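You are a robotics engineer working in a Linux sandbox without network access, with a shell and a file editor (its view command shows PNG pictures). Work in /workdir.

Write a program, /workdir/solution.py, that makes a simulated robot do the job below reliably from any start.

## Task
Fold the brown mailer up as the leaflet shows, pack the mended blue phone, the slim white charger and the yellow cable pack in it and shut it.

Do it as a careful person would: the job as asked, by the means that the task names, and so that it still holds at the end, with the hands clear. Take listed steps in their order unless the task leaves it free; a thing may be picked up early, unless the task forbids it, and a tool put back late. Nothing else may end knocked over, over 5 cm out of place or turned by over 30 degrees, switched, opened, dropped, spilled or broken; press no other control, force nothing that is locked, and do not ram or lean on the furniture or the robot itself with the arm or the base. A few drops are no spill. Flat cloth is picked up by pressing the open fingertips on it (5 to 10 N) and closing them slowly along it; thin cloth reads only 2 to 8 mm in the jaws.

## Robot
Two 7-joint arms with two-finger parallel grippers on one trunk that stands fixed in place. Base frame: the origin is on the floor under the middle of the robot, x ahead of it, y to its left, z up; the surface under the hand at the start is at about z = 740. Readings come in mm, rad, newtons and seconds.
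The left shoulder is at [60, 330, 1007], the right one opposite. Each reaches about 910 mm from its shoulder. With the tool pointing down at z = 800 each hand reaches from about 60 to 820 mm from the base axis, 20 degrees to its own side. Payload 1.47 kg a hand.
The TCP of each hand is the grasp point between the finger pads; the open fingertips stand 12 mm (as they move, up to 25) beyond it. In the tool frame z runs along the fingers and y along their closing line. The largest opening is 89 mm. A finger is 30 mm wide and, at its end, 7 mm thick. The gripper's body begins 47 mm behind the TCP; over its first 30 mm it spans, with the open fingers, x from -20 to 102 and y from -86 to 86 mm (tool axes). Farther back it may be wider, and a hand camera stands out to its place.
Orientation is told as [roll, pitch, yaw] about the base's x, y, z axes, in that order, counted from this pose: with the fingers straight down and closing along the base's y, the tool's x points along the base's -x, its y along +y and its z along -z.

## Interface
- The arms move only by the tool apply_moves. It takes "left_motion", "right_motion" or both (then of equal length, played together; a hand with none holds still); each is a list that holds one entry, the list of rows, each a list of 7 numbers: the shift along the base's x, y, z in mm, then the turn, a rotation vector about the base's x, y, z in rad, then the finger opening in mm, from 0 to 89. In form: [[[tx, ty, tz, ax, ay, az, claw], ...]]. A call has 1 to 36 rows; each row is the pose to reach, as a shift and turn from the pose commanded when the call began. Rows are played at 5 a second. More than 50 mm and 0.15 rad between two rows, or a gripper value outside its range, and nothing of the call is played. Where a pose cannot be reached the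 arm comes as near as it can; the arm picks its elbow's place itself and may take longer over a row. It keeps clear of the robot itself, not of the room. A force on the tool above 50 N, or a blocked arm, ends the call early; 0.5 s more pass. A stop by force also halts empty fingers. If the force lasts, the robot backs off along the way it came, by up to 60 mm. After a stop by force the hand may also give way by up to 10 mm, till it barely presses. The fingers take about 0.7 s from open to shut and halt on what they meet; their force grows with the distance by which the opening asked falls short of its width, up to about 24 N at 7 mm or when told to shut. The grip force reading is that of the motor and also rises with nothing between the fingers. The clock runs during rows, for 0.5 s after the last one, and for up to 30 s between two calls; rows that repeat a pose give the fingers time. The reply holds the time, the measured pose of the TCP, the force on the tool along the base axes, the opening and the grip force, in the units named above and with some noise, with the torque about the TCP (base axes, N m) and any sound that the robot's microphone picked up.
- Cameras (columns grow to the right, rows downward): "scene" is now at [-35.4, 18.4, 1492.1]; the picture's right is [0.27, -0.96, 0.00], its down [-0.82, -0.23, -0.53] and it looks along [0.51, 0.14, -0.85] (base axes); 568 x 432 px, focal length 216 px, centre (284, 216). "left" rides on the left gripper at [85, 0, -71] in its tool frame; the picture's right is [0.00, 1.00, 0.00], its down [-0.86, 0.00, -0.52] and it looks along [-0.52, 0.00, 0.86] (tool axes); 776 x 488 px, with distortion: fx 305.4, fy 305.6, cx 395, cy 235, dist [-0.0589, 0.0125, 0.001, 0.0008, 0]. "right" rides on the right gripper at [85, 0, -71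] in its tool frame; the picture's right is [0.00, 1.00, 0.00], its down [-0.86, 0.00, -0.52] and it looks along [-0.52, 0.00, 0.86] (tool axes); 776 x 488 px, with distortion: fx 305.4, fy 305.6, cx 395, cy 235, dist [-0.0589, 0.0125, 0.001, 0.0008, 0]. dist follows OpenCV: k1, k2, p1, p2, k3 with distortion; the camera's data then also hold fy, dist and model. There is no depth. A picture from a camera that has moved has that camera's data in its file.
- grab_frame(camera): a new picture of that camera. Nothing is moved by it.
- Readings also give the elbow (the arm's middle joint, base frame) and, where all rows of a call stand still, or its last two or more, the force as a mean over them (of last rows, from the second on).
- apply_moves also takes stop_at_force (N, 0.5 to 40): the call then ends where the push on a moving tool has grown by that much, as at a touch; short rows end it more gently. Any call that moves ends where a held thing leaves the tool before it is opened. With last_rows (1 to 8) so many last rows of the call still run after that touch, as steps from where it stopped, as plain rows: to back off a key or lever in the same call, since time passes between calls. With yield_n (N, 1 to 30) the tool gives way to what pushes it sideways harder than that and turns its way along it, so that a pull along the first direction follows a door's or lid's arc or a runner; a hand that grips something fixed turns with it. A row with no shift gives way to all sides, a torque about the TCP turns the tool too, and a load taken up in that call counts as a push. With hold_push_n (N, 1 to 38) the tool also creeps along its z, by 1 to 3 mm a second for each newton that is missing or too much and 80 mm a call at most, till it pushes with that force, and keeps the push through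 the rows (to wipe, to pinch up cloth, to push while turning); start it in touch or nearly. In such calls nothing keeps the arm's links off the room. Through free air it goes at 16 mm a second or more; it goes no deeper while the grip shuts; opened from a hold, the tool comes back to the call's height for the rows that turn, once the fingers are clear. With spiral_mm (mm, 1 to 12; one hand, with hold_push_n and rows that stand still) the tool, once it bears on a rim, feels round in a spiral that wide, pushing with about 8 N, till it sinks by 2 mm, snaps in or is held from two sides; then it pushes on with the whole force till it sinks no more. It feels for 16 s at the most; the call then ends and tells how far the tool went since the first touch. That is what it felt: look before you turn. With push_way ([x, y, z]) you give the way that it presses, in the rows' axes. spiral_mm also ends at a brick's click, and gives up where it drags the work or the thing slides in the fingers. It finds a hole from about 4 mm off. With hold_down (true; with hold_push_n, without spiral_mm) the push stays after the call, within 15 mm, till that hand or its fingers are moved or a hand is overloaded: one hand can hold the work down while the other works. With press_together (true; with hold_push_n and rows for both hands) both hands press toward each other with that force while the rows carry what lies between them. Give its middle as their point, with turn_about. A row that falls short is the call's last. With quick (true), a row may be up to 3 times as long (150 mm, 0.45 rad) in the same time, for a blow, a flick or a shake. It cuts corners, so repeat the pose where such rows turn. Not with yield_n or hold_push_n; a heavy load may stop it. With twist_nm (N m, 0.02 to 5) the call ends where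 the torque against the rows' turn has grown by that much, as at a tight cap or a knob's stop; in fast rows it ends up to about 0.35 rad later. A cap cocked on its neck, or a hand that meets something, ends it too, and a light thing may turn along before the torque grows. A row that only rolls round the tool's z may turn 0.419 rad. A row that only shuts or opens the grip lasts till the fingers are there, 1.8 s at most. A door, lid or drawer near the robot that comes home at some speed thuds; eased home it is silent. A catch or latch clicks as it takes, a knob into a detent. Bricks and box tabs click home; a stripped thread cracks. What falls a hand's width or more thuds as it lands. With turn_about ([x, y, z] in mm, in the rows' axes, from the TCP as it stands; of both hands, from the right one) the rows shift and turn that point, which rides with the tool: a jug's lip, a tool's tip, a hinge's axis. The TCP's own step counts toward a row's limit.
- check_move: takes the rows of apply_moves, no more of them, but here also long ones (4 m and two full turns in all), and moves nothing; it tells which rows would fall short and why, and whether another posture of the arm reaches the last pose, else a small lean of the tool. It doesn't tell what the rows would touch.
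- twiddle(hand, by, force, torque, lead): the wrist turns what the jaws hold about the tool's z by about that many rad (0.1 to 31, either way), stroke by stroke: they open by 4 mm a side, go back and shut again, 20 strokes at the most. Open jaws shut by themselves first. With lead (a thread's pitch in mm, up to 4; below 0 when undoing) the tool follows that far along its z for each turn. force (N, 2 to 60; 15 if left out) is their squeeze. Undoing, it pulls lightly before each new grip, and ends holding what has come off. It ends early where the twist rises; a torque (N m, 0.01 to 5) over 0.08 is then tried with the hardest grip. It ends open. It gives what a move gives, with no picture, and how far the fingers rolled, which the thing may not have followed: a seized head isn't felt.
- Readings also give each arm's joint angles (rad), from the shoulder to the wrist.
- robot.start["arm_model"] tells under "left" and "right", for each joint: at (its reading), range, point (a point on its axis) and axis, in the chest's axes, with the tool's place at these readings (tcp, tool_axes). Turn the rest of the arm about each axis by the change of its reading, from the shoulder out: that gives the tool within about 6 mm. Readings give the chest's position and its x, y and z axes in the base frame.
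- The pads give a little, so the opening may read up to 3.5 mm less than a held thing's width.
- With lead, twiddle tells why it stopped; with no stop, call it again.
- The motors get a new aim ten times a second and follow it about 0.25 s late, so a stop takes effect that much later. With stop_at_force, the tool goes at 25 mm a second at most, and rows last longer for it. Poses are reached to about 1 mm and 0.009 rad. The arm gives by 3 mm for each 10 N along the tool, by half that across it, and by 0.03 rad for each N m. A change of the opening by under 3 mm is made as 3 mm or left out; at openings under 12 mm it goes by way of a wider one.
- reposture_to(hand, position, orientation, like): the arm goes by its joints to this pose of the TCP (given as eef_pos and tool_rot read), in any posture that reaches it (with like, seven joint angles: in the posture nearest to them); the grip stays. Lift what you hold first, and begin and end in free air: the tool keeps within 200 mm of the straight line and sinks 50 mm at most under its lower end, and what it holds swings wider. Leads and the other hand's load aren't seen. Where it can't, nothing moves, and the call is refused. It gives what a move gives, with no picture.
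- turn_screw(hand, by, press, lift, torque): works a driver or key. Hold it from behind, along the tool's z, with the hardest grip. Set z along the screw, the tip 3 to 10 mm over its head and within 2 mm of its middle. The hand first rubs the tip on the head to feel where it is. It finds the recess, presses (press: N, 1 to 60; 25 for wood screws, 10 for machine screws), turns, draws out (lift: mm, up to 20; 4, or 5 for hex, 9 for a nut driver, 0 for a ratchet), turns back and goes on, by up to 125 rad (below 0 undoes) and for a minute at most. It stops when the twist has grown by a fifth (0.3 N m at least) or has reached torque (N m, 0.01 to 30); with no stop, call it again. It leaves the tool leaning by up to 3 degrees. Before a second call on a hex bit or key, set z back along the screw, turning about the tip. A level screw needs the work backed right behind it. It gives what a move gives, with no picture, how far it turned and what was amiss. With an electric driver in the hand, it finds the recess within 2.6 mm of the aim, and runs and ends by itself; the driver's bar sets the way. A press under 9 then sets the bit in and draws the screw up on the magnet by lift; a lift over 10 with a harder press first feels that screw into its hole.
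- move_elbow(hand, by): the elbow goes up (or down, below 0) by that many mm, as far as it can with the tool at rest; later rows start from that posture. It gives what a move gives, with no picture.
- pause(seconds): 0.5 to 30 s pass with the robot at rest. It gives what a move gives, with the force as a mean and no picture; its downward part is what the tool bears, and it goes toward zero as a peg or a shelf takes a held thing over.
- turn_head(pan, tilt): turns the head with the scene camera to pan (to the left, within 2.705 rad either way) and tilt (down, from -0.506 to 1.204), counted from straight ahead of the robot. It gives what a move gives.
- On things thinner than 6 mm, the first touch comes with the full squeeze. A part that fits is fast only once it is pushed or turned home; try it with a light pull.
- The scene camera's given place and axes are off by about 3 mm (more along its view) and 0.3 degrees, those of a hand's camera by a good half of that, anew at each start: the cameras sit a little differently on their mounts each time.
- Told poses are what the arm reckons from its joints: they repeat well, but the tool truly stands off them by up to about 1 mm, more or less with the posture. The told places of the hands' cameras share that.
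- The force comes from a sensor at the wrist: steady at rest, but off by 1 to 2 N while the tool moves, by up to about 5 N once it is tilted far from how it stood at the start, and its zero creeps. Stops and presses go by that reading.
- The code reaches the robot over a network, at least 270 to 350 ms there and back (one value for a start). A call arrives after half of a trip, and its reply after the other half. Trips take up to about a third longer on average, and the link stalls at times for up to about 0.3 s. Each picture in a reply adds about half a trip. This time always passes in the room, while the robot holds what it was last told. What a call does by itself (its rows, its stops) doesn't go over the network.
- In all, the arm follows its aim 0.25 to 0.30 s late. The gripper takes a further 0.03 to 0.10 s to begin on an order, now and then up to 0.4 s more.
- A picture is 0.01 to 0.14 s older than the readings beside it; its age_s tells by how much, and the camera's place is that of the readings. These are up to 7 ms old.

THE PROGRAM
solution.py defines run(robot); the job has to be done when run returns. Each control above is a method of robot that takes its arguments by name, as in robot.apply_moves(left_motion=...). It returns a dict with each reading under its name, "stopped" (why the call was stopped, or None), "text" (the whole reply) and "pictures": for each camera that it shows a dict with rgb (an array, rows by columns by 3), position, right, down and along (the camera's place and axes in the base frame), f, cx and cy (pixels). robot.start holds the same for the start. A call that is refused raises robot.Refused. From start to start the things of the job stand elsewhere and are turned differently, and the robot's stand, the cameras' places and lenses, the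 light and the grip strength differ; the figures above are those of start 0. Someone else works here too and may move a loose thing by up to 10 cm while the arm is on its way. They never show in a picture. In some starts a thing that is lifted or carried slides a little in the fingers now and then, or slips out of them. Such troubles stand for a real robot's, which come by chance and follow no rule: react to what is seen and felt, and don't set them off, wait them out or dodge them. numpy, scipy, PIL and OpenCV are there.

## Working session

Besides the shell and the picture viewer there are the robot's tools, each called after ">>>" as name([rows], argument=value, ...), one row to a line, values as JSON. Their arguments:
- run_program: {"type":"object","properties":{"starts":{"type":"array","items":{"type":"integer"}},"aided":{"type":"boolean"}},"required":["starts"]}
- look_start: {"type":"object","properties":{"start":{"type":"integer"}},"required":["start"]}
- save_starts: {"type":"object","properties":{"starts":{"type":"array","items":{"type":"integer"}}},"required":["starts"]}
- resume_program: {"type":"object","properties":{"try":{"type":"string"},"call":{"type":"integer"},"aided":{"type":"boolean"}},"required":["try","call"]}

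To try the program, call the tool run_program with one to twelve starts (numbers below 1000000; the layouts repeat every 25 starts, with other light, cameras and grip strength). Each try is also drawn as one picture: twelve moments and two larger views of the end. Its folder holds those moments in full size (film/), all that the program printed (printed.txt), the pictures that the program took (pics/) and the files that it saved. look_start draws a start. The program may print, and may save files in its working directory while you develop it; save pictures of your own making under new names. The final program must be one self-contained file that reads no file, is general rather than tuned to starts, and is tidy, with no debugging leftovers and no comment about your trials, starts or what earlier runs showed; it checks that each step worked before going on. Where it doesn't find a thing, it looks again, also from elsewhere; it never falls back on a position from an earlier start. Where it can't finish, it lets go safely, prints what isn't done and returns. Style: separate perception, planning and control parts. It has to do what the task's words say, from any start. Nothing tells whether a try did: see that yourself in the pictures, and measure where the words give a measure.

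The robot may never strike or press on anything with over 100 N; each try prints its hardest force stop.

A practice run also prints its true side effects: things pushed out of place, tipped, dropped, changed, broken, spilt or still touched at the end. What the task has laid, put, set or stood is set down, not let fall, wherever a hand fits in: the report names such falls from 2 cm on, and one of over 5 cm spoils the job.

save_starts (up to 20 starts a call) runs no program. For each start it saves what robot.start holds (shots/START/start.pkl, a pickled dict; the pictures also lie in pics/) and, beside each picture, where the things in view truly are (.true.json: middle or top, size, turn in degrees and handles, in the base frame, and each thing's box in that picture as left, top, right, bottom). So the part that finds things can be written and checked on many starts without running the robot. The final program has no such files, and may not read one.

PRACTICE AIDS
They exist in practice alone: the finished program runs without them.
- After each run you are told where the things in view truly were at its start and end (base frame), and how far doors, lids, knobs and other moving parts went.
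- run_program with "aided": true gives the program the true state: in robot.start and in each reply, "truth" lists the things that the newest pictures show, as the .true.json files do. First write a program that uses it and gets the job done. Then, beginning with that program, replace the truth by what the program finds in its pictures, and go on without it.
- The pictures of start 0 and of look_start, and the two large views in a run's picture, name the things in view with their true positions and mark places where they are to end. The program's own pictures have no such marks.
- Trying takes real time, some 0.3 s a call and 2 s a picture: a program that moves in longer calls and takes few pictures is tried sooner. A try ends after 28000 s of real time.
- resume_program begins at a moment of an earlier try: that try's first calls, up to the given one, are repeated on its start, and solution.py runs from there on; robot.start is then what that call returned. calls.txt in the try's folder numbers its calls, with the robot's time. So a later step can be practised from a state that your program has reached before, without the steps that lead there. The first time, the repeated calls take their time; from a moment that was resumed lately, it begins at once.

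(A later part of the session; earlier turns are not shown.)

```bash
cd /workdir; cat src/2_perception.py
```

```text
# ======================================================================== perception

POSE = ('x', 'y', 'yaw')


class Camera:
    """What has been learnt about one camera: the error of its mount and the colour of the table in it."""

    def __init__(self):
        self.mount = np.zeros(6)    # shift (mm) and turn (degrees) in the camera's own axes
        self.grey = None


class View:
    """A picture, with the means to project into it."""

    def __init__(self, picture, camera):
        self.camera = camera
        self.position = vec(*picture['position'])
        self.axes = np.array([picture[name] for name in ('right', 'down', 'along')], float)
        self.focal = vec(picture['f'], picture.get('fy') or picture['f'])
        self.centre = vec(picture['cx'], picture['cy'])
        self.dist = picture['dist'] if picture.get('dist') is not None else (0,) * 5
        rgb = cv2.GaussianBlur(np.asarray(picture['rgb'], np.float32)[..., :3], (0, 0), 0.7) + 4
        self.size = rgb.shape[:2]
        tint = np.log(np.dstack([rgb[..., 0] / rgb[..., 2], rgb[..., 1] / rgb[..., 2], rgb.max(axis=2)]))
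        if camera.grey is None:
            camera.grey = self.table_tint(tint)
        self.red, self.green, self.light = np.moveaxis(tint - camera.grey, 2, 0)
        self.clear = self.light > -1.15
        self.brown = np.where(self.green > 0.9, 0, self.red).astype(np.float32)
        hue = self.green / np.maximum(self.red, 0.05)
        card = np.clip((self.brown - 0.33) / 0.1, -1, 1)
        self.card = (np.where((hue > 0.8) & (card > 0), -card, card) * self.clear)[::2, ::2].astype(np.float32)

    def table_tint(self, tint):
        """The commonest light, nearly grey colour where the table may be."""
        x, y = np.meshgrid(np.arange(330, 800, 6), np.arange(-300, 650, 6))
        pixels = self.project(np.stack([x.ravel(), y.ravel(), np.full(x.size, TABLE)], 1))
        column, row = pixels[self.holds(pixels)].astype(int).T
        samples = tint[row, column]
        samples = samples[samples[:, 2] > np.percentile(samples[:, 2], 70) - 0.5]
        counts, edges = np.histogram(samples[:, 0], np.arange(-0.4, 0.45, 0.02))
        mode = edges[np.argmax(np.convolve(counts, [1, 2, 3, 2, 1], 'same'))] + 0.01
        return np.median(samples[abs(samples[:, 0] - mode) < 0.05], axis=0).astype(np.float32)

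    def project(self, points):
        mount = self.camera.mount
        local = ((points - self.position) @ self.axes.T - mount[:3]) @ rotation(np.radians(mount[3:]))
        x, y = (local[:, :2] / np.maximum(local[:, 2:], 5)).T
        k1, k2, p1, p2, k3 = self.dist
        r2 = np.minimum(x * x + y * y, 3)
        radial = 1 + r2 * (k1 + r2 * (k2 + r2 * k3))
        near = r2 < 3
        bent = np.stack([x * radial + near * (2 * p1 * x * y + p2 * (r2 + 2 * x * x)),
                         y * radial + near * (2 * p2 * x * y + p1 * (r2 + 2 * y * y))], 1)
        return bent * self.focal + self.centre

    def holds(self, pixels, margin=2):
        return np.all((pixels >= margin) & (pixels < vec(*self.size[::-1]) - 1 - margin), axis=-1)

    @staticmethod
    def sample(image, pixels):
        maps = pixels.reshape(len(pixels), -1, 2).astype(np.float32)
        values = cv2.remap(image.astype(np.float32), maps, None, cv2.INTER_LINEAR, borderMode=cv2.BORDER_REPLICATE)
        return values.reshape(pixels.shape[:-1])

    def silhouette(self, panels, scale=1.0):
        """Mask of the mailer's panels in the picture."""
        mask = np.zeros([math.ceil(n * scale) for n in self.size], np.uint8)
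        rings = []
        for corners, normal in panels:
            face = corners + normal * np.sign((self.position - corners[0]) @ normal) * CARD / 2
            rings.append(np.stack([face, (face + np.roll(face, -1, 0)) / 2], 1).reshape(-1, 3))
        pixels = np.int32(self.project(np.concatenate(rings)) * scale * 8)
        for ring in np.split(pixels, np.cumsum([len(ring) for ring in rings])[:-1]):
            cv2.fillPoly(mask, [ring], 1, shift=3)
        return mask


def agreement(views, state):
    """Card-coloured pixels under the mailer's silhouette, less the pixels of other colours."""
    panels = folded_panels(state)
    return sum(cv2.mean(view.card * view.silhouette(panels, 0.5))[0] for view in views)


def best_of(views, state, **choices):
    """The state that agrees best with the views, of all combinations of the given values."""
    states = [{**state, **dict(zip(choices, values))} for values in itertools.product(*choices.values())]
    return max(states, key=lambda candidate: agreement(views, candidate))


def climb(views, state, names, step):
    """Improve the named values one at a time, in ever smaller steps."""
    while step > 1.5:
        before = state
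        for name in names:
            size = step / 3 if name == 'yaw' else step
            state = best_of(views, state, **{name: [state[name], state[name] - size, state[name] + size]})
        if state == before:
            step /= 2
    return state


def search(views, state, reach, swing):
    """The mailer's rough place, within `reach` mm and `swing` degrees of the given one."""
    shifts = np.linspace(-reach, reach, 2 * math.ceil(reach / 50) + 1)
    turns = np.linspace(-swing, swing, 2 * math.ceil(swing / 20) + 1)
    starts = [best_of(views, {**state, 'yaw': state['yaw'] + t}, x=state['x'] + shifts, y=state['y'] + shifts)
              for t in turns]
    return max((climb(views, start, POSE, 24) for start in starts), key=lambda found: agreement(views, found))


class Outline:
    """The points of the mailer's silhouette in one view, and where the picture shows the card's edge there."""

    def __init__(self, view, state, reach):
        self.view, self.spots = view, []
        panels = folded_panels(state)
        for index, (corners, normal) in enumerate(panels):
            face = np.sign((view.position - corners[0]) @ normal) * CARD / 2
            for a in range(len(corners)):
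                b = (a + 1) % len(corners)
                count = round(length(corners[b] - corners[a]) / 7)
                self.spots += [(index, a, b, (k + 0.5) / count, face) for k in range(count)]
        first = np.cumsum([0] + [len(corners) for corners, _ in panels])
        self.spots = np.array([(i, first[i] + a, first[i] + b, t, face) for i, a, b, t, face in self.spots])
        pixels = self.pixels(panels)
        along = self.pixels(panels, 0.01) - pixels
        normals = along[:, ::-1] * (1, -1) / np.maximum(np.linalg.norm(along, axis=1, keepdims=True), 1e-9)
        mask = view.silhouette(panels)
        ahead, behind = (view.sample(mask, pixels[:, None] + way * normals[:, None] * vec(3, 5)[:, None]).mean(1)
                         for way in (1, -1))
        normals *= np.where(ahead > behind, -1, 1)[:, None]
        keep = (abs(ahead - behind) > 0.9) & view.holds(pixels, 6)
        self.spots, pixels, self.normals = self.spots[keep], pixels[keep], normals[keep]
        self.targets, self.found, self.visible = self.find_edges(pixels, reach)

    def pixels(self, panels, shift=0.0):
        corners = np.concatenate([corners for corners, _ in panels])
        normals = np.array([normal for _, normal in panels])
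        index, a, b = self.spots[:, :3].astype(int).T
        t, face = self.spots[:, 3:4] + shift, self.spots[:, 4:]
        return self.view.project(corners[a] * (1 - t) + corners[b] * t + normals[index] * face)

    def find_edges(self, pixels, reach):
        if not len(pixels):
            return pixels, np.zeros(0, bool), np.zeros(0, bool)
        offsets = np.arange(-reach - 4, reach + 4.1, 0.5)
        line = pixels[:, None] + self.normals[:, None] * offsets[:, None]
        brown = self.view.sample(self.view.brown, line)
        clear = (self.view.sample(self.view.clear, line) > 0.5) & self.view.holds(line)
        inside, outside = brown[:, :-16] / 2 + brown[:, 4:-12] / 2, brown[:, 12:-4] / 2 + brown[:, 16:] / 2
        usable = clear[:, :-16] & clear[:, 16:] & clear[:, 13:-3]
        slope = (brown[:, 6:-10] - brown[:, 10:-6]) * (usable & (inside > 0.33) & (inside - outside > 0.2))
        peak = np.argmax(slope * (1 - 0.4 * abs(offsets[8:-8]) / reach), axis=1)
        rows = np.arange(len(pixels))
        window = brown[rows[:, None], peak[:, None] + np.arange(2, 15)]
        high, low = inside[rows, peak], outside[rows, peak]
        share = np.clip((window - low[:, None]) / np.maximum(high - low, 0.1)[:, None], 0, 1)
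        edge = offsets[peak + 8] + 0.5 * (share.sum(1) - 6.5)
        return pixels + self.normals * edge[:, None], slope[rows, peak] > 0.05, usable[:, usable.shape[1] // 2]

    def misses(self, panels):
        """Distances in pixels from the silhouette to the edges found."""
        return np.sum((self.pixels(panels) - self.targets) * self.normals, axis=1)[self.found]


def fit(views, state, names=POSE, calibrate=False):
    """Draw the silhouette onto the card's edges. Gives the state and the share of the outline that matches."""
    cameras = list({id(view.camera): view.camera for view in views}.values()) if calibrate else []
    guess = np.concatenate([[state[name] for name in names], [0]] + [camera.mount for camera in cameras])
    spread = np.concatenate([[15] * len(names), [0.3]] + [[1.5] * 3 + [0.15] * 3] * len(cameras))
    values = guess.copy()

    def apply(values):
        for camera, mount in zip(cameras, values[len(names) + 1:].reshape(-1, 6)):
            camera.mount = mount
        return {**state, **dict(zip(names, map(float, values)))}

    def misses(values):
        panels = folded_panels(apply(values))
        return np.concatenate([outline.misses(panels) for outline in outlines]) + values[len(names)]

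    for reach in (14, 8, 5, 4):
        outlines = [Outline(view, apply(values), reach) for view in views]
        for _ in range(3):
            now = misses(values)
            slopes = np.stack([(misses(values + 0.01 * e) - now) / 0.01 for e in np.eye(len(values))], 1)
            weighted = slopes.T / (1 + (now / (reach / 5)) ** 2) ** 2 / 4
            values = values - np.linalg.solve(weighted @ slopes + np.diag(spread ** -2.0),
                                              weighted @ now + (values - guess) / spread ** 2)
    matches = np.sum(abs(misses(values)) < 1.6)
    return apply(values), matches / max(40, sum(outline.visible.sum() for outline in outlines))


def measure(views, state, shapes, free):
    """The mailer's place, even if it has been moved, with the best of some shapes and the `free` angles fitted."""
    def refined(start):
        start = max(({**start, **shape} for shape in shapes), key=lambda shaped: agreement(views, shaped))
        return fit(views, start, POSE + free)
    near = refined(state)
    far = refined(search(views, near[0] if near[1] > 0.5 else state, 100, 20))
    return far if far[1] > near[1] + 0.05 else near


class Item(NamedTuple):
    name: str
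    colour: str
    width: float
    length: float
    place: tuple            # u, v and w of its underside in the mailer
    yaw: float              # of the tool that sets it down, in the mailer's axes


ITEMS = (Item('charger', 'white', 50, 60, (0, -27, 3), 0),
         Item('cable pack', 'yellow', 40, 90, (4, 37, 3), 0),
         Item('phone', 'blue', 54, 120, (-12, 0, 20), -90))


def colour_map(view, colour, points):
    """Where the view shows this colour, at a grid of points 2 mm apart."""
    pixels = view.project(points.reshape(-1, 3)).reshape(*points.shape[:2], 2)
    red, green, light = (view.sample(image, pixels) for image in (view.red, view.green, view.light))
    if colour == 'blue':
        shown = (red < -0.65) & (light > -1.5)
    elif colour == 'yellow':
        shown = (green > 0.9) & (light > -0.8)
    else:
        levels = np.uint8(np.clip(128 + 100 * np.where(light > -1.15, light, 0), 0, 255))
        around = (cv2.medianBlur(levels, 71) - 128.0) / 100
        shown = (light > np.maximum(around + 0.13, -0.25)) & (abs(red) < 0.25)
    return np.float32(shown & view.holds(pixels))


def find_item(view, item, near, reach, height):
    """The item's place (its length along the frame's x) within `reach` of a point, or None."""
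    steps = np.arange(-reach - 80, reach + 81, 2.0)
    x, y = np.meshgrid(near[0] + steps, near[1] + steps)
    shown = colour_map(view, item.colour, np.dstack([x, y, np.full_like(x, TABLE + height)]))
    dx, dy = np.meshgrid(*[np.arange(-80, 81, 2.0)] * 2)

    def match(yaw):
        along, across = dx * cosd(yaw) + dy * sind(yaw), dy * cosd(yaw) - dx * sind(yaw)
        out = np.maximum(abs(along) - item.length / 2, abs(across) - item.width / 2)
        inside, ring = np.clip(0.5 - out / 4, 0, 1), np.clip(1.5 - abs(out - 7) / 3, 0, 1)
        scores = cv2.matchTemplate(shown, np.float32(inside / inside.sum() - ring / ring.sum()), cv2.TM_CCORR)
        _, score, _, (column, row) = cv2.minMaxLoc(scores)
        return score, x[row + 40, column + 40], y[row + 40, column + 40], yaw

    rough = max(match(yaw) for yaw in range(-90, 90, 10))[3]
    score, *place = max(match(rough + step) for step in np.arange(-7.5, 8, 1.5))
    return Frame(*place) if score > (0.25 if item.colour == 'blue' else 0.55) else None
```

```bash
cd /workdir; cat src/3_planning.py
```

```text
# ======================================================================== planning

class Aim(NamedTuple):
    """A pose of the TCP with an opening. None keeps a value; `step` is the longest row on the way there."""
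    p: np.ndarray = None
    R: np.ndarray = None
    gap: float = None
    step: float = None

    def by(self, step):
        return self._replace(step=step)

    def moved(self, shift):
        return self._replace(p=self.p + shift)


STILL = Aim()
WRIST = 247.0       # from the TCP to the wrist's centre
STRETCHED = 0.45    # the elbow's joint (rad) where the arm is all but straight


def apart(a, b):
    """How far two poses are apart, as felt at the wrist (mm)."""
    return length(a.p - b.p) + WRIST * length(rotvec(a.R @ b.R.T))


def paced(aims, step):
    return [aim if aim.step else aim.by(step) for aim in aims]


def finger_length(gap):
    """How far the fingertips stand beyond the TCP."""
    return float(np.interp(gap, [0, 10, 20, 30, 45, 60, 75, 89], [24.3, 24.8, 25, 24.8, 23.5, 21, 17.2, 12]))


class Arm:
    """Kinematics and give of one arm."""

    def __init__(self, start, side):
        model = start['arm_model'][HANDS[side]]
        axes, chest = np.array(start['chest axes'], float), vec(*start['chest position'])
        self.side, self.zero, self.limits = side, np.array(model['at']), np.array(model['range'])
        self.points = np.array(model['point']) @ axes + chest
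        self.axes = np.array([unit(axis) for axis in np.array(model['axis']) @ axes])
        self.tcp = np.array(model['tcp']) @ axes + chest
        self.R = Rotation.from_matrix((np.array(model['tool_axes']) @ axes).T).as_matrix()
        self.shoulder = self.points[0]

    def forward(self, joints):
        """The tool's pose and the Jacobian."""
        R, shift, points, axes = np.eye(3), np.zeros(3), [], []
        for point, axis, angle in zip(self.points, self.axes, joints - self.zero):
            points.append(R @ point + shift)
            axes.append(R @ axis)
            joint = rotation(axis * angle)
            R, shift = R @ joint, shift + R @ (point - joint @ point)
        p = R @ self.tcp + shift
        return p, R @ self.R, np.vstack([np.cross(axes, p - np.array(points)).T, np.array(axes).T])

    def solve(self, aim, joints):
        """Joint angles for a pose, from nearby ones and with little swivel of the elbow, and what is missing (mm)."""
        scale, freedom = vec(300, 300, 300, 1, 1, 1), vec(1, 1, 0.1, 1, 1, 1, 1)
        for _ in range(60):
            p, R, jacobian = self.forward(joints)
            error, jacobian = np.append(aim.p - p, rotvec(aim.R @ R.T)) / scale, jacobian / scale[:, None]
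            if abs(error).max() < 1e-3:
                break
            change = (jacobian * freedom).T @ np.linalg.solve(jacobian * freedom @ jacobian.T + 1e-3 * np.eye(6), error)
            joints = joints + change * min(1, 0.4 / abs(change).max())
            joints[:6] = np.clip(joints[:6], self.limits[:6, 0] + 0.05, self.limits[:6, 1] - 0.05)
            joints[3] = max(joints[3], STRETCHED)
        return joints, 300 * length(error)

    def eased(self, aim, joints):
        """The pose, rolled about the tool as far as needed to keep the last joint off its ends, and its joints."""
        joints = self.solve(aim, joints)[0]
        R = self.forward(joints)[1]
        joints[6] = np.clip(joints[6], -2.7, 2.7)
        return aim._replace(R=self.forward(joints)[1] @ R.T @ aim.R), joints

    def seed(self, aim, swivel, bend):
        """Rough elbow-up joint angles for a pose, with this swivel of the elbow and bend of the wrist."""
        wrist = aim.p - WRIST * aim.R[:, 2] - self.shoulder
        base = swivel - self.side * math.atan2(wrist[1], wrist[0])
        return max((vec(base, 0.3, -swivel, 1.7, 0, bend, roll) for roll in np.arange(-3, 3.1, 0.5)),
                   key=lambda joints: np.sum(self.forward(joints)[1] * aim.R))

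    def posture(self, start, work):
        """Joint angles for a pose, from which the poses of some work are reached far from any limit."""
        poses = [start]
        for aim in work:
            if len(poses) == 1 or aim.p is not None and apart(aim, poses[-1]) > 50:
                poses.append(aim)
        path = [Aim(a.p + k * (b.p - a.p), rotation(k * rotvec(b.R @ a.R.T)) @ a.R)
                for a, b in zip(poses, poses[1:]) for k in (0.5, 1)][1:]
        options = []
        for swivel, bend in itertools.product((0, 0.35, -0.35, 0.7, -0.7, 1.05, -1.05) if work else (0,), (1.3, -0.5)):
            first, missing = self.solve(start, self.seed(start, swivel, bend))
            track, cost = [first], missing + abs(first[4]) * (0.5 if first[5] > 0 else 3)
            for aim in path:
                joints, missing = self.solve(aim, track[-1])
                track.append(joints)
                cost += min(missing, 10) / len(path)
            track = np.array(track)
            worked = track[min(1, len(path)):]
            track[:, 6] -= 2 * math.pi * round(worked[:, 6].mean() / (2 * math.pi))
            cost += 2 * abs(track[:, 2]).mean() + 2 * max(0.3 - abs(track[:, 5]).min(), 0)
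            cost += 8 * np.maximum(abs(worked[:, ::2]).max(axis=0) - 2.75, 0).sum() if work else 0
            options.append((cost, list(track[0])))
        return np.array(min(options)[1])

    def preloaded(self, joints, aim, force, point):
        """The pose to command, for the tool to stand at `aim` while `force` acts on it at `point`."""
        jacobian, z = self.forward(joints)[2], aim.R[:, 2]
        load = np.append(force, np.cross(point - aim.p, force))
        give = jacobian @ (vec(0.7, 0.9, 1.15, 1.1, 1.0, 1.35, 2) * 1e-6 * (load @ jacobian))
        give += np.append(0.18 * force + 0.11 * z * (z @ force), 0.027e-3 * load[3:])
        return aim._replace(p=aim.p - give[:3], R=rotation(-give[3:]) @ aim.R)


class Hold(NamedTuple):
    """Where and how shut fingers pin the mailer down, in its own axes."""
    side: int
    attitude: tuple
    via: tuple
    spot: tuple
    force: float
    by_joints: bool = False     # the wrist would flip on a straight way there


HOLD_UNDER_LID = Hold(RIGHT, (-25, -15, -42), ((-35, -120, 110),), (-35, -55, CARD), 30, True)
HOLD_FAR_SIDE = Hold(RIGHT, (180, 0, -15), ((0, -200, 80),), (0, -200, CARD), 30)
HOLD_MIDDLE = Hold(RIGHT, (0, 0, -30), ((5, -60, 130), (12, 0, 60)), (12, 0, CARD), 30)
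HOLD_NEAR_SIDE = Hold(RIGHT, (0, 0, -30), ((12, -150, 80),), (12, -135, CARD), 35)
HOLD_FLOOR = {side: Hold(side, (-90 * side, 0, 10 * side), ((-2, 60 * side, 110),), (-2, 42 * side, CARD), 30)
              for side in HANDS}
HOLD_RIM = {side: Hold(side, (-90 * side, 0, 20 * side), ((-35, 132 * side, 120),), (-30, 112 * side, 60), 25)
            for side in HANDS}


class Stroke(NamedTuple):
    """Shifts from the present pose, made while pushing with a force along a way."""
    shifts: list
    way: np.ndarray
    force: float


class EdgeRun(NamedTuple):
    """A finger's run with the free edge of a panel: the fingertip's pose at the edge, and the strokes from there."""
    start: Aim
    outward: np.ndarray
    strokes: list


def outer_face(crease, outward, angle, radius):
    """A point on the outer face of a panel that is folded up from the table."""
    return (crease + outward * (radius * cosd(angle) + CARD / 2 * sind(angle))
            + W * (radius * sind(angle) + CARD / 2 * (1 - cosd(angle))))


def lid_point(angle, radius, inward, v=0.0):
    """A point `radius` along the lid and `inward` off it, with the lid folded down by `angle` from upright."""
    return vec(62.5 - radius * sind(angle) - inward * cosd(angle), v,
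               66.5 + radius * cosd(angle) - inward * sind(angle))


class Plan:
    """Poses and paths for a mailer at a given place."""

    def __init__(self, frame):
        self.frame = frame

    # ---- single poses

    def attitude(self, yaw, lean_u=0.0, lean_v=0.0):
        """The tool turned by `yaw` from the mailer's axes, with its top leaning toward +u and +v."""
        return self.frame.R @ rotation(np.radians([-lean_v, lean_u, 0])) @ turn(W, yaw) @ DOWN

    def tip(self, point, R, gap=0.0, x=0.0, y=0.0):
        """The place (x, y) of the fingertips' plane at a point."""
        return Aim(self.frame.to_base(point) - R @ vec(x, y, finger_length(gap)), R, gap)

    def corner(self, point, normal, R):
        """The corner of the shut fingertips that first meets a face with this normal, at a point."""
        x, y, _ = np.sign(self.frame.R @ normal @ R)
        return self.tip(point, R, 0, -15 * x, -7 * y)

    def resting(self, point, R):
        """The shut fingertips over a point, with their lowest corner at its height."""
        return self.tip(vec(*point) + W * (15 * abs(R[2, 0]) + 7 * abs(R[2, 1])), R)

    def behind(self, crease, outward, angle, span, radius, R, gap=0.0, pad=None):
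        """A finger that leans on a raised panel from outside: its back, or the place `pad` across its pad."""
        local = self.frame.R.T @ R
        finger = np.sign(local[:, 1] @ outward)
        if pad is None:
            profile = [(-finger * 7, 0), (-finger * 7.01, -8.4), (-finger * 13, -8.5), (-finger * 13, -40)]
        else:
            profile = [(finger * gap / 2, 0), (finger * gap / 2, -38)]
        points = np.array([local @ vec(0, y, z) for y, z in profile])
        ahead, above = (points - points[0]) @ outward, (points - points[0]) @ W
        height, top = (outer_face(crease, outward, angle, r) - crease for r in (radius, span))
        needs = [(height[2] + up - CARD / 2) / math.tan(math.radians(angle)) + CARD / 2 / sind(angle) - out
                 for out, up in zip(ahead, above) if height[2] + up <= top[2]]
        if angle < 100:
            needs.append(top @ outward - np.interp(top[2] - height[2], np.maximum.accumulate(above), ahead))
        return self.tip(crease + outward * max(needs) + W * height[2], R, gap, pad or 0, profile[0][0])

    def lookout(self, arm, yaw, u=-30.0, v=180.0):
        """High beside the mailer, clear of it and of the other hand, with the camera on it."""
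        tip = self.frame.to_base((u, arm.side * v, 260))
        tip[0] = max(tip[0], 330)
        return overhead(arm, tip, self.frame.yaw + yaw)

    def hold(self, hold):
        """The way to a hold, and the pose in which the fingers should touch."""
        R = self.attitude(*hold.attitude)
        touch = self.resting(hold.spot, R)
        return [self.tip(point, R) for point in hold.via] + [touch.moved(W * 25)], touch

    def edge_run(self, edge, way, force, stops, pace, R, gap, finger):
        strokes = [Stroke([np.zeros(3)] * 8, self.frame.R @ unit(way(stops[0])), force(stops[0]))]
        for a, b in zip(stops, stops[1:]):
            angles = np.linspace(a, b, max(3, int(length(edge(b) - edge(a)) / pace)) + 1)[1:]
            strokes.append(Stroke([self.frame.R @ (edge(angle) - edge(a)) for angle in angles],
                                  self.frame.R @ unit(way((a + b) / 2)), force(a)))
        return EdgeRun(self.tip(edge(stops[0]), R, gap, *finger), -unit(strokes[0].way * (1, 1, 0)), strokes)

    def drag(self, grip, goal):
        """The way of a hand that takes the mailer along to another place."""
        start, way = self.frame, []
        count = math.ceil(max(length(goal.origin - start.origin) / 10, abs(goal.yaw - start.yaw) / 2.5, 1))
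        for k in np.arange(1, count + 1) / count:
            frame = Frame(*(start.origin + k * (goal.origin - start.origin))[:2],
                          start.yaw + k * (goal.yaw - start.yaw))
            way.append(Aim(frame.to_base(start.to_local(grip.p)), frame.R @ start.R.T @ grip.R))
        return way

    # ---- back wall: the left hand lifts it by the front edge of the left wing

    def back_wall_runs(self, angle):
        """Two runs: up from the table, and from the angle to which it falls back."""
        def edge(a):
            return outer_face(vec(FLOOR_U, 103, 0), U, a, 173.5 - min(a, 22) * 0.06)
        return (self.edge_run(edge, lambda a: vec(-cosd(a), -0.33, -sind(a)), lambda a: 7 - min(a, 25) * 0.06,
                              (0, 12, 24, 35, 46), 3.5, self.attitude(289, 3.8, 1.3), 80, (-15, 40)),
                self.edge_run(edge, lambda a: vec(-cosd(a * 0.8), -0.2, -sind(a * 0.8)), lambda a: 5 - a * 0.04,
                              np.linspace(angle, 47, 4), 4, self.attitude(272, 7), 80, (-15, 40)))

    def back_wall_over(self):
        R = self.attitude(272, 7)

        def pad(angle):
            return self.behind(vec(FLOOR_U, 103, 0), U, angle, 173, 158, R, 80, -15)
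        return (paced(map(pad, range(56, 121, 8)), 10) + paced(map(pad, range(110, 44, -8)), 25)
                + [self.tip((150, 170, 200), R, 80)])

    def back_wall_crease(self, angle):
        """The way that bends the back wall far over, and the way back."""
        def back(v, angle, span, radius):
            R = self.attitude(270, np.interp(angle, (50, 90), (-5, 10)))
            return self.behind(vec(FLOOR_U, v, 0), U, angle, span, radius, R)
        first = back(120, angle - 7, 171, 150)
        down = [back(120, 126, 171, 150), back(70, 126, 240, 115), back(20, 125, 240, 75), back(-30, 125, 240, 52)]
        there = [first.moved(self.frame.R @ vec(0, 25, 40)), first.by(20)]
        there += paced([back(120, a, 171, 150) for a in np.arange(angle, 126, 8)] + down, 13)
        there += [back(-30, a, 240, 52).by(2.5) for a in (131, 137)]
        away = [back(-30, a, 240, 52).by(4) for a in (138, 126)] + down[-2::-1]
        away += [back(120, a, 171, 150) for a in range(117, 68, -8)] + [self.tip((120, 185, 170), first.R)]
        return there, paced(away, 25)

    def flap_grip(self, angle):
        """The way to take the upright lid by its top, and the grip."""
        R, u = self.attitude(270, 3), FLOOR_U + 215 * cosd(angle) - 3
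        way = [self.tip((u, 170, 265), R, 80), self.tip((u, 0, 265), R, 80), self.tip((u, 0, 225), R, 80).by(20)]
        return way, self.tip((u, 0, 215), R)

    # ---- front wall

    def front_wall_runs(self, angle):
        R = self.attitude(270, -6)

        def edge(a):
            return outer_face(vec(-FLOOR_U, 65, 0), -U, a, WALL)
        return (self.edge_run(edge, lambda a: vec(cosd(a), 0, -sind(a)), lambda a: 9,
                              (0, 15, 30, 45), 2.5, R, 60, (0, -30)),
                self.edge_run(edge, lambda a: vec(cosd(a * 0.8), 0, -sind(a * 0.8)), lambda a: 7,
                              np.linspace(angle, 54, 3), 2.5, R, 60, (0, -30)))

    def front_wall_over(self):
        R = self.attitude(270, -6)

        def pad(angle):
            return self.behind(vec(-FLOOR_U, 65, 0), -U, angle, WALL, 52, R, 60, 0)
        return (paced(map(pad, range(62, 111, 8)), 5) + paced(map(pad, range(100, 39, -15)), 15)
                + [self.tip((-115, 65, 85), R, 60).by(15)])

    def front_wall_crease(self, angle):
        R = self.attitude(270, -5)

        def back(a):
            return self.behind(vec(-FLOOR_U, -40, 0), -U, a, WALL, 52, R)
        there = [self.tip((-135, 80, 110), R), self.tip((-135, -40, 75), R), back(angle - 17).by(20)]
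        there += paced(map(back, np.linspace(angle - 5, 131, 8)), 6) + [back(137).by(2.5)]
        away = paced(map(back, range(140, 69, -10)), 10) + [self.tip((-100, -40, 110), R).by(15)]
        return there, away + [self.tip((-100, 130, 110), R)]

    # ---- ears

    def ear(self, side, end):
        """The way that bends an ear (end -1 in front, +1 at the back) far in, and the way back."""
        R = self.attitude(0, 0, 50 * side)

        def tip(u, v, w=25):
            return self.tip((end * u, side * v, w), R, 0, 0, -side * 7)
        there = [tip(118, 190, 45), tip(118, 140)]
        there += [tip(u, v).by(7) for u, v in ((78, 146), (60, 142), (44, 134), (28, 115), (16, 101), (16, 84), (26, 68))]
        away = [tip(u, v).by(12) for u, v in ((24, 70), (16, 84), (16, 125))]
        return [tip(16, 215, 90)] + there + [tip(31, 63).by(3)], away + [tip(16, 185, 45)]

    def walls_upright(self, side):
        """The way that pushes the front and the back wall upright."""
        R = self.attitude(0, 0, 50 * side)
        spots = ((-115, 170, 70, 45), (-115, 88, 52, 45), (-95, 88, 52, 45), (-75, 88, 52, 5), (-100, 88, 52, 8),
                 (-100, 175, 150, 45), (135, 175, 150, 45), (135, 118, 130, 45), (105, 118, 130, 45),
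                 (66, 118, 130, 6), (105, 118, 130, 8), (115, 180, 150, 45), (0, 200, 170, 45))
        return [self.tip((u, side * v, w), R).by(step) for u, v, w, step in spots]

    # ---- side walls

    def pad(self, side, v, w, gap, lean, outer=False):
        """The jaws across a side wall, with their middle or the tip of the outer pad at (v, w)."""
        return self.tip((0, side * v, w), self.attitude(0, 0, lean * side), gap, 0, outer * side * gap / 2)

    def side_runs(self, side, angle):
        R, outward = self.attitude(0, 0, 4 * side), side * V

        def edge(a):
            return outer_face(171.5 * outward, outward, a, 66)
        return (self.edge_run(edge, lambda a: -outward * cosd(a) - W * sind(a), lambda a: 7 - a * 0.04,
                              (0, 18, 36, 54), 2.5, R, 50, (0, side * 25)),
                self.edge_run(edge, lambda a: -outward * cosd(a * 0.8) - W * sind(a * 0.8), lambda a: 4,
                              np.linspace(angle, 56, 3), 3, R, 50, (0, side * 25)))

    def side_grip(self, side):
        """From the lifted edge to a grip on the inner wall."""
        way = [self.pad(side, *spot, outer=True) for spot in ((203, 43, 50, 18), (194, 37, 40, 33), (189, 33.5, 24, 36))]
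        return paced(way, 5) + [self.pad(side, 187.6, 34.4, 0, 36).by(4), STILL, STILL]

    def side_raised(self, side, angle, depth):
        """The grip, `depth` along the inner wall, with the outer wall raised to an angle."""
        inner = max(54, angle + 4)
        parts = ((WALL, angle), (RIM_WIDTH, (angle + inner) / 2), (depth, inner))
        return self.pad(side, FLOOR_V + sum(r * cosd(a) for r, a in parts),
                        CARD / 2 + sum(r * sind(a) for r, a in parts), 0, 90 - inner)

    def side_top(self, side):
        """The way that lays the inner wall over the rim, the poses that press it there, and the way back."""
        there = [self.pad(side, 230, 130, 0, 30), self.pad(side, 200, 60, 0, 30)]
        there += [self.pad(side, 109 + 80 * cosd(a), 1.5 + 80 * sind(a), 0, 30).by(8) for a in (42, 55, 68, 80, 90)]
        there += [self.pad(side, 98, 81, 0, 12).by(3), self.pad(side, 97, 76, 0, 0).by(3)]
        presses = [(self.pad(side, 97, 72, 0, 0), 12), (self.pad(side, 96, 68, 0, 0), 24)]
        away = [self.pad(side, v, w, 0, lean).by(step) for v, w, lean, step in
                ((97, 78, 0, 4), (100, 95, 10, 15), (115, 130, 30, 15), (210, 130, 35, 15))]
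        return there, presses, away

    def side_roll(self, side):
        """The outer pad pushes the outer wall up, while the inner pad rolls the inner wall down into the box."""
        def wall(angle, radius, gap, lean):
            _, v, w = outer_face(FLOOR_V * V, V, angle, radius)
            return self.pad(side, v, w, gap, lean, outer=True)
        roll = ((45, 56, 45, 48), (55, 56, 45, 43), (66, 56, 45, 37), (78, 56, 45, 30), (88, 56, 45, 22),
                (89, 55, 45, 5), (90, 40, 42, 0), (90, 25, 36, 0), (90, 13, 33, 0), (90, 17, 26, 0),
                (90, 21, 20, 0), (90, 25, 13, 0))
        way = [self.pad(side, 210, 90, 45, 45, outer=True).by(15), wall(35, 56, 45, 50).by(15)]
        return way + [wall(*spot).by(5) for spot in roll] + [self.astride(side, 29, 0)] + [STILL] * 3

    def astride(self, side, w, gap):
        """The jaws astride a finished side wall."""
        return self.pad(side, 99.8, w, gap, 0)

    # ---- packing

    def into_box(self, item, lift):
        """The way from beside the mailer to over the item's place, with the fingertips `lift` over its underside."""
        (u, v, w), R = item.place, self.attitude(item.yaw)
        spots = ((u - 25, -200, 92, 45), (u - 25, v, 92, 30), (u - 8, v, 76, 15), (u, v, w + 22, 15))
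        return [self.tip((a, b, c + lift), R, item.width)._replace(gap=None, step=step) for a, b, c, step in spots]

    # ---- lid

    def wing(self, side):
        """The way that bends a wing far in, and the way back. The lid gives a little under the push."""
        R = self.attitude(0, 0, 55 * side)

        def on(angle, lid):
            point = lid_point(lid, 58, 43 * sind(angle) - CARD / 2 * cosd(angle),
                              side * (LID_V + 43 * cosd(angle) + CARD / 2 * sind(angle)))
            return self.corner(point, vec(1 if angle <= 90 else -1, side, 0), R)

        def free(inward, v):
            return self.corner(lid_point(0, 58, inward, side * v), vec(1, side, 0), R)
        there = [free(-30, 168), free(-25, 135), on(0, 0).by(8)]
        there += paced([on(20, 6), on(40, 9), on(60, 7), on(80, 3), free(55, 95),
                        on(110, -3), on(130, -8), on(145, -11), on(155, -12)], 5)
        return there, paced([on(140, -6), on(120, 0), on(95, 0), free(60, 130)], 10) + [free(60, 190).by(30)]

    def flap_pinch(self, lid, angle, gap=0.0, back=0.0):
        """The jaws on the tuck flap, from the upper left."""
        R = self.frame.R @ turn(V, -lid - angle) @ turn(U, -45) @ turn(W, 270) @ DOWN
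        aim = self.tip(lid_point(lid, LID + 36 * cosd(angle), 36 * sind(angle), 35), R, 3)
        return aim.moved(-R[:, 2] * back)._replace(gap=gap)

    def lid_shut(self, start):
        """Open jaws astride lid and flap: the way until the flap is behind the front wall, and the rest of it."""
        def jaws(lid, radius, lean, gap):
            middle = lid_point(lid, radius, -CARD / 2) - vec(cosd(lean), 0, sind(lean)) * gap / 2
            return self.tip(middle, self.attitude(270, -lean), gap)

        def on_both(lid, flap, along, radius):
            front = lid_point(lid, LID + along * cosd(flap) + CARD / 2 * sind(flap),
                              along * sind(flap) - CARD / 2 * cosd(flap))
            span = lid_point(lid, radius, -CARD / 2) - front
            return jaws(lid, radius, math.degrees(math.atan2(span[2], span[0])), length(span))
        first = jaws(start - 6, 97 + start / 10, -20, 86)
        way = [first.moved(W * 80), first.by(15)]
        way += [jaws(lid, 95, -20, 86).by(6) for lid in np.linspace(min(start + 5, 53), 53, 6)]
        way += [jaws(53, 92, -20, 66), STILL]
        way += [on_both(*spot).by(3) for spot in ((53, 52, 44, 90), (53, 70, 44, 85), (53, 88, 44, 80),
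                                                  (53, 104, 43, 75), (54, 118, 42, 72), (59, 118, 41, 72),
                                                  (64, 114, 39, 72), (69, 109, 35, 72))]
        last = jaws(86, 74, 8, 72)
        return (way + [jaws(70, 72, 8, 72).by(3), STILL],
                [jaws(78, 74, 8, 72).by(3), last.by(3), last.moved(W * 45).by(15)])

    def over_lid(self, w):
        return self.tip((-42, 0, w), self.attitude(270))


def overhead(arm, tip, yaw, gap=0.0):
    """The fingertips at a point, the tool pointing down or, if that is too far, leaning toward its shoulder."""
    away = (tip - arm.shoulder) * (1, 1, 0)
    lean = math.asin(np.clip((length(away) - 590) / 250, 0, 0.6))
    R = rotation(np.cross(unit(away), W) * lean) @ turn(W, yaw) @ DOWN
    return Aim(tip - R[:, 2] * finger_length(gap), R, gap)


def around_item(item, place, height):
    """Open jaws across an item, with the tips of the shut ones at a height over the table."""
    R = turn(W, grip_yaw(place)) @ DOWN
    return Aim(place.to_base((0, 0, height + finger_length(item.width))), R, item.width + 22)


def grip_yaw(place):
    """Of the two ways to grip an item, the one with the camera away from the right shoulder."""
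    return wrap(place.yaw + 100, 180) - 100
```

```bash
cd /workdir; cat src/4_control.py; cat dev/dbg.py; cat mk
```

```text
# ======================================================================== control

class Hands:
    """Moves the two hands, and keeps track of the poses commanded."""

    def __init__(self, robot):
        self.robot, self.reply, self.clicked = robot, robot.start, False
        self.arms = {side: Arm(robot.start, side) for side in HANDS}
        self.aims = {side: self.pose(side)._replace(gap=min(89.0, self.gap(side))) for side in HANDS}

    # ---- readings

    def reading(self, side, name):
        return np.array(self.reply[f'{HANDS[side]}_{name}'], float)

    def pose(self, side):
        R = Rotation.from_euler('xyz', self.reading(side, 'tool_rot')).as_matrix() @ DOWN
        return Aim(self.reading(side, 'eef_pos'), R)

    def force(self, side):
        return self.reading(side, 'contact_force')

    def gap(self, side):
        return float(self.reading(side, 'finger_gap'))

    def picture(self, camera):
        return self.robot.grab_frame(camera=camera)['pictures'][camera]

    def wait(self, seconds):
        self.reply = self.robot.pause(seconds=seconds)

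    def preloaded(self, side, aim, force, point=None):
        point = aim.p + 22 * aim.R[:, 2] if point is None else point
        return self.arms[side].preloaded(self.reading(side, 'joint angles'), aim, force, point)

    # ---- rows

    def rows(self, side, way):
        last, rows = self.aims[side], []
        for aim in way:
            p, R, gap = (old if new is None else new for new, old in zip(aim[:3], last))
            spin = rotvec(R @ last.R.T)
            count = max(1, math.ceil(max(length(p - last.p) / (aim.step or 45), length(spin) / 0.14)))
            rows += [Aim(last.p + k * (p - last.p), rotation(k * spin) @ last.R, last.gap + k * (gap - last.gap))
                     for k in np.arange(1, count + 1) / count]
            last = rows[-1]
        return rows

    def move(self, side, way, carrying=False, **options):
        """Go through the aims. Gives True if a touch that was asked for ended the move."""
        rows = self.rows(side, way)
        while rows:
            start, part = self.aims[side], rows[:36]
            part = part[:1] + list(itertools.takewhile(lambda row: length(rotvec(row.R @ start.R.T)) < 2.9, part[1:]))
            motion = [[*map(float, row.p - start.p), *map(float, rotvec(row.R @ start.R.T)),
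                       float(np.clip(row.gap, 0, 89))] for row in part]
            self.reply = self.robot.apply_moves(**{f'{HANDS[side]}_motion': [motion]}, **options)
            text, stopped = self.reply['text'], self.reply['stopped'] or ''
            self.clicked |= 'click' in text
            self.aims[side] = self.commanded(side, [start] + part, stopped, options)
            if 'as was asked' in stopped:
                return True
            if 'held thing left' in stopped and not carrying:
                rows = self.rows(side, rows[int(stopped.split()[3]):])
            elif stopped or 'out of reach' in text or 'leant on' in text:
                self.aims[side] = self.pose(side)._replace(gap=self.aims[side].gap)
                raise Trouble(f'the {HANDS[side]} hand did not get there: {stopped or "out of reach"}')
            else:
                rows = rows[len(part):]
        return False

    def commanded(self, side, rows, stopped, options):
        """The pose that stands commanded after a call with these rows."""
        now = self.pose(side)
        if "row's line" in stopped:
            nearest = []
            for a, b in zip(rows, rows[1:]):
                line = b.p - a.p
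                k = np.clip((now.p - a.p) @ line / max(line @ line, 1e-9), -20 if a is rows[0] else 0, 1)
                nearest.append(Aim(a.p + k * line, rotation(max(k, 0) * rotvec(b.R @ a.R.T)) @ a.R, b.gap))
            return min(nearest, key=lambda aim: length(aim.p - now.p))
        last = rows[-1]
        if stopped:
            return now._replace(gap=last.gap)
        if 'hold_push_n' in options:
            return last._replace(p=self.preloaded(side, last._replace(p=now.p), self.force(side)).p)
        drift = now.p - last.p
        if length(self.force(side)) < 2.5 and length(drift) > 1:
            return last.moved(drift - 0.5 * unit(drift))
        return last

    def shift(self, side, shift, step=45):
        self.move(side, [self.aims[side].moved(shift).by(step)])

    def set_gap(self, side, gap):
        self.move(side, [Aim(gap=gap), STILL, STILL])

    def go_freely(self, side, p):
        """Go to a place in free air, rolling the tool if its last joint would run out."""
        aim = Aim(p, self.aims[side].R)
        self.move(side, [self.arms[side].eased(aim, self.reading(side, 'joint angles'))[0]])

    def reposture(self, side, aim, work=()):
        """Go to a pose in free air by the joints, into a posture that suits the poses of the work ahead."""
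        aim, joints = self.arms[side].eased(aim, self.arms[side].posture(aim, work))
        orientation = Rotation.from_matrix(aim.R @ DOWN.T).as_euler('xyz')
        try:
            self.reply = self.robot.reposture_to(
                hand=HANDS[side], position=list(map(float, aim.p)), orientation=list(map(float, orientation)),
                like=list(map(float, joints)))
        except self.robot.Refused:
            self.move(side, [Aim(aim.p, aim.R)])
        arrived = length(self.pose(side).p - aim.p) < 3
        self.aims[side] = (Aim(aim.p, aim.R) if arrived else self.pose(side))._replace(gap=self.aims[side].gap)

    # ---- moves in touch

    def touch(self, side, aim, below, force=3.0):
        """Feel down for a surface that should be met at `aim`. Gives how much higher it was met."""
        way = [aim.moved(W * 3).by(4), aim.moved(-W * below).by(0.8)]
        if not self.move(side, way, stop_at_force=force):
            raise Trouble(f'the {HANDS[side]} hand felt nothing under it')
        return self.pose(side).p[2] - aim.p[2]

    def push(self, side, force, way, rows, **options):
        self.move(side, [STILL] * rows, hold_push_n=force, push_way=list(map(float, way)), **options)

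    def pin(self, side, aim, force):
        """Press down at a pose and keep pressing."""
        if self.touch(side, aim, 6) > 7:
            raise Trouble(f'something is in the way of the {HANDS[side]} hand')
        self.move(side, [self.preloaded(side, self.aims[side], W * force).by(3)])
        self.push(side, force, -W, 3, hold_down=True)

    def unpin(self, side):
        p = self.pose(side).p
        self.move(side, [Aim(p, step=4), Aim(p + W * 12, step=6)])

    def follow(self, side, strokes):
        """Carry an edge along by friction, pushing on it all the way."""
        for stroke in strokes:
            start = self.aims[side]
            self.move(side, [start.moved(shift) for shift in stroke.shifts],
                      hold_push_n=float(stroke.force), push_way=list(map(float, stroke.way)))
            if (self.aims[side].p - start.p - stroke.shifts[-1]) @ stroke.way > (24 if stroke is strokes[0] else 16):
                raise Trouble('the edge slipped off the finger')

    def pry(self, side, run):
        """Lift an edge that lies on the table, and let it fall back."""
        beside = run.start.moved(run.outward * 10)
        self.move(side, [beside.moved(W * 60), beside.moved(W * 15)])
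        if self.touch(side, beside, 5) > 5:
            raise Trouble('something lies beside the edge')
        self.shift(side, -W * 2.5)
        near = run.start.moved(run.outward * 3 + W * (self.pose(side).p[2] - run.start.p[2]))
        loaded = self.preloaded(side, near, run.outward * run.strokes[0].force + W * 1.5)
        self.move(side, [near.moved(W * min(loaded.p[2] - near.p[2], -0.5)).by(2)])
        self.follow(side, run.strokes)
        self.shift(side, run.outward * 25 + W * 8, 8)

    def lift(self, side, run):
        """Lift an edge that stands off the table."""
        low = run.start.moved(-W * 10.5)
        self.move(side, [low.moved(run.outward * 12 + W * 40), low.moved(run.outward * 12).by(20),
                         low.moved(run.outward * 2).by(4)])
        self.follow(side, run.strokes)


# ---------------- dev layer
import sys, json, pickle, traceback, time
np.set_printoptions(suppress=True, precision=1, linewidth=250)
LOG = open('log.txt', 'w')
def log(*a): print(*a, file=LOG, flush=True)
SHORT = {'front wall':'fw','back wall':'bw','left front ear':'lfe','right front ear':'rfe','left back ear':'lbe','right back ear':'rbe','left wall':'low','left rim':'lwt','left inner wall':'liw','right wall':'row','right rim':'rwt','right inner wall':'riw','lid':'lid','left wing':'llw','right wing':'rlw','flap':'tf'}
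class D: job=None; ang={}; pose=None; things={}; calls=0; obs=[]; piv={}; pics=[]; last={}
PIV={'fw':(-61.5,0),'bw':(61.5,0),'low':(0,103.2),'row':(0,-103.2)}
def absorb(r):
    D.calls+=1; piv={}
    for t in r.get('truth',[]):
        n=t['name']; D.things[n]=t
        if 'now' in t and n.startswith('brown'):
            k='lid' if n=='brown mailer lid' else ''.join(w[0] for w in n.split()[2:]); D.ang[k]=t['now']
            if k in PIV: piv[k]=t['pivot'][:2]
        if n=='brown mailer': D.pose=vec(*t['centre'][:2],wrap(t['yaw']+90)); piv['c']=t['centre'][:2]
    if len(piv)>=4:
        A=np.array([PIV.get(k,(0,0)) for k in piv],float); B=np.array(list(piv.values()),float); a,b=A-A.mean(0),B-B.mean(0)
        y=math.degrees(math.atan2((a[:,0]*b[:,1]-a[:,1]*b[:,0]).sum(),(a*b).sum())); D.pose=vec(*(B.mean(0)-turn(W,y)[:2,:2]@A.mean(0)),y)
class Proxy:
    def __init__(s,r): s.r=r; s.start=r.start; s.Refused=r.Refused; absorb(r.start); D.calls=0
    def __getattr__(s,n):
        def call(**kw):
            try: r=getattr(s.r,n)(**kw)
            except s.Refused as e: D.calls+=1; log('REFUSED',n,str(e)[:200]); raise
            absorb(r)
            if n=='grab_frame': D.pics.append(D.calls); return r
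            j=D.job; h=kw.get('hand') or ('left' if 'left_motion' in kw else 'right' if 'right_motion' in kw else None)
            if h is None or not j.box: return r
            f=sys._getframe(1); names=[]
            while f and len(names)<3:
                if f.f_code.co_name not in ('move','<lambda>','attempt','run','shift','_attempt','_observe'): names.append(f.f_code.co_name)
                if f.f_code.co_name=='attempt': break
                f=f.f_back
            R=Rotation.from_euler('xyz',r[h+'_tool_rot']).as_matrix()@DOWN; F=j.frame
            ch=' '.join('%s=%.0f'%(k,v) for k,v in D.ang.items() if abs(v-D.last.get(k,0))>1.5); D.last.update({k:v for k,v in D.ang.items() if abs(v-D.last.get(k,0))>1.5})
            if D.pose is not None and np.abs(D.pose-D.last.get('@',0)).max()>1.2: ch+=' @%.0f,%.0f,%.1f'%tuple(D.pose); D.last['@']=D.pose
            ex=[l[-130:] for l in r['text'].split('\n') if not (l.startswith(('t:','left_','right_','chest','head','taken')) or 'joints allow' in l or 'as was asked' in l)]
            q=np.array(r[h+'_joint angles'])
            log('#%d %ds'%(D.calls,r['t']),'<'.join(names),h[0],'%.0f,%.0f,%.0f'%tuple(F.to_local(vec(*r[h+'_eef_pos'])+R[:,2]*finger_length(r[h+'_finger_gap']))),'F %.0f,%.0f,%.0f'%tuple(F.R.T@vec(*r[h+'_contact_force'])),'g%.0f'%r[h+'_finger_gap'],ch,*ex,('q'+str(q)) if n=='reposture_to' or abs(q[::2]).max()>2.9 else '')
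            return r
        return call
def true_state():
    s={n:D.ang.get(k,0.0) for n,k in SHORT.items()}; s.update(zip(POSE,map(float,D.pose))); return s
_measure=measure
def measure(views,state,shapes,free):
    box,share=_measure(views,state,shapes,free)
    rec=dict(pics=D.pics[-len(views):] if len(views)==1 else D.pics[-3:-1],state=state,shapes=shapes,free=free,box=box,share=share,mounts={n:c.mount for n,c in D.job.cameras.items()},grey={n:c.grey for n,c in D.job.cameras.items()})
    if D.pose is None: log('OBS',D.pics[-1],'%.1f,%.1f,%.1f'%tuple(box[n] for n in POSE),'share %.2f'%share,*['%s=%.0f'%(SHORT[n],box[n]) for n in free])
    else:
        t=true_state(); rec['true']=t; e=vec(*(box[n]-t[n] for n in POSE)); e[:2]=turn(W,-t['yaw'])[:2,:2]@e[:2]
        names=set(free)|{n for s in shapes for n in s if n.endswith('wall') and 'inner' not in n}
        bad=abs(e[:2]).max()>3.5 or abs(e[2])>1.5 or share<=0.5 or any(abs(box[n]-t[n])>12 for n in names)
        log('OBS','BAD' if bad else '',D.pics[-1],'err',e,'share %.2f'%share,*['%s=%.0f(%.0f)'%(SHORT[n],box[n],t[n]) for n in names])
        if bad and RESCUE: box,share={**box,**t},1.0
    D.obs.append(rec); pickle.dump(D.obs,open('obs.pkl','wb'))
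    return box,share
_find=find_item
TN={'charger':'slim white charger','cable pack':'yellow cable pack','phone':'mended blue phone'}
def find_item(view,item,near,reach,height):
    p=_find(view,item,near,reach,height); t=D.things.get(TN[item.name])
    if t:
        T=Frame(*t['centre'][:2],t['yaw']+(90 if t['size'][0]<t['size'][1] else 0)); bad=p is None or length(p.origin-T.origin)>7 or abs(wrap(p.yaw-T.yaw,180))>8
        log('ITEM','BAD' if bad else '',D.pics[-1],item.name,None if p is None else (p.origin-T.origin)[:2],None if p is None else '%.0f'%wrap(p.yaw-T.yaw,180),'true',t['centre'],t.get('tilt'))
        if bad and RESCUE and length(T.origin[:2]-near[:2])<reach*1.4: p=T
    else: log('ITEM',D.pics[-1],item.name,p and (p.origin[:2],p.yaw))
    return p
_att=Job.attempt
def _attempt(self,name,action):
    if name==STOP_AT: raise SystemExit
    def logged():
        log('== %s (call %d)'%(name,D.calls))
        pickle.dump(dict(box=self.box,items={i.name:p and (p.x,p.y,p.yaw) for i,p in self.items.items()},holding=self.holding and tuple(self.holding),bench=self.bench and (self.bench.x,self.bench.y,self.bench.yaw),cams={n:(c.mount,c.grey) for n,c in self.cameras.items()},aims={s:tuple(a) for s,a in self.hands.aims.items()},name=name,model={k:v for k,v in self.robot.start.items() if k in('arm_model','chest axes','chest position')}),open('state_%d.pkl'%D.calls,'wb'))
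        try: action()
        except Trouble as e: log('TROUBLE',name,e); raise
        if name=='find the mailer':
            log('CAL',[c.mount.round(2).tolist() for c in list(self.cameras.values())[1:]],'err',None if D.pose is None else vec(*(self.box[n] for n in POSE))-D.pose,D.pics)
    return _att(self,name,logged)
Job.attempt=_attempt
def run(robot):
    p=Proxy(robot); saved=None
    if RESUME:
        import glob
        for f in RESUME:
            s=pickle.load(open(f,'rb'))
            if all(length(s['aims'][k][0]-vec(*robot.start[h+'_eef_pos']))<(25 if s['holding'] and s['holding'][0]==k else 3) for k,h in HANDS.items()): saved=s; D.calls=int(f.split('_')[-1][:-4])
        p.start={**robot.start,**saved['model']}
    D.job=j=Job(p)
    if saved:
        j.box=saved['box']; j.items={i:saved['items'][i.name] and Frame(*saved['items'][i.name]) for i in ITEMS}; j.holding=saved['holding'] and Hold(*saved['holding']); j.bench=Frame(*saved['bench'])
        for n,(m,g) in saved['cams'].items(): j.cameras[n].mount,j.cameras[n].grey=m,g
        j.hands.aims={s:Aim(*a) for s,a in saved['aims'].items()}
        steps=list(j.steps()); k=[n for n,_ in steps].index(saved['name']); j.steps=lambda:steps[k:]
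    try: j.run()
    except SystemExit: pass
    except Exception: log(traceback.format_exc()); print(traceback.format_exc()[-600:])
    log('END',j.hands.reply['t'],' '.join('%s=%.0f'%kv for kv in D.ang.items()))
#!/bin/bash
# mk final | mk [python settings]
cd /workdir
if [ "$1" = final ]; then cat src/*.py > solution.py; else
(cat src/*.py dev/dbg.py; echo "RESCUE=True; STOP_AT=None; RESUME=None"; echo "$1") > solution.py; fi
python3 -m py_compile solution.py; python3 -m pyflakes solution.py 2>/dev/null | head
```

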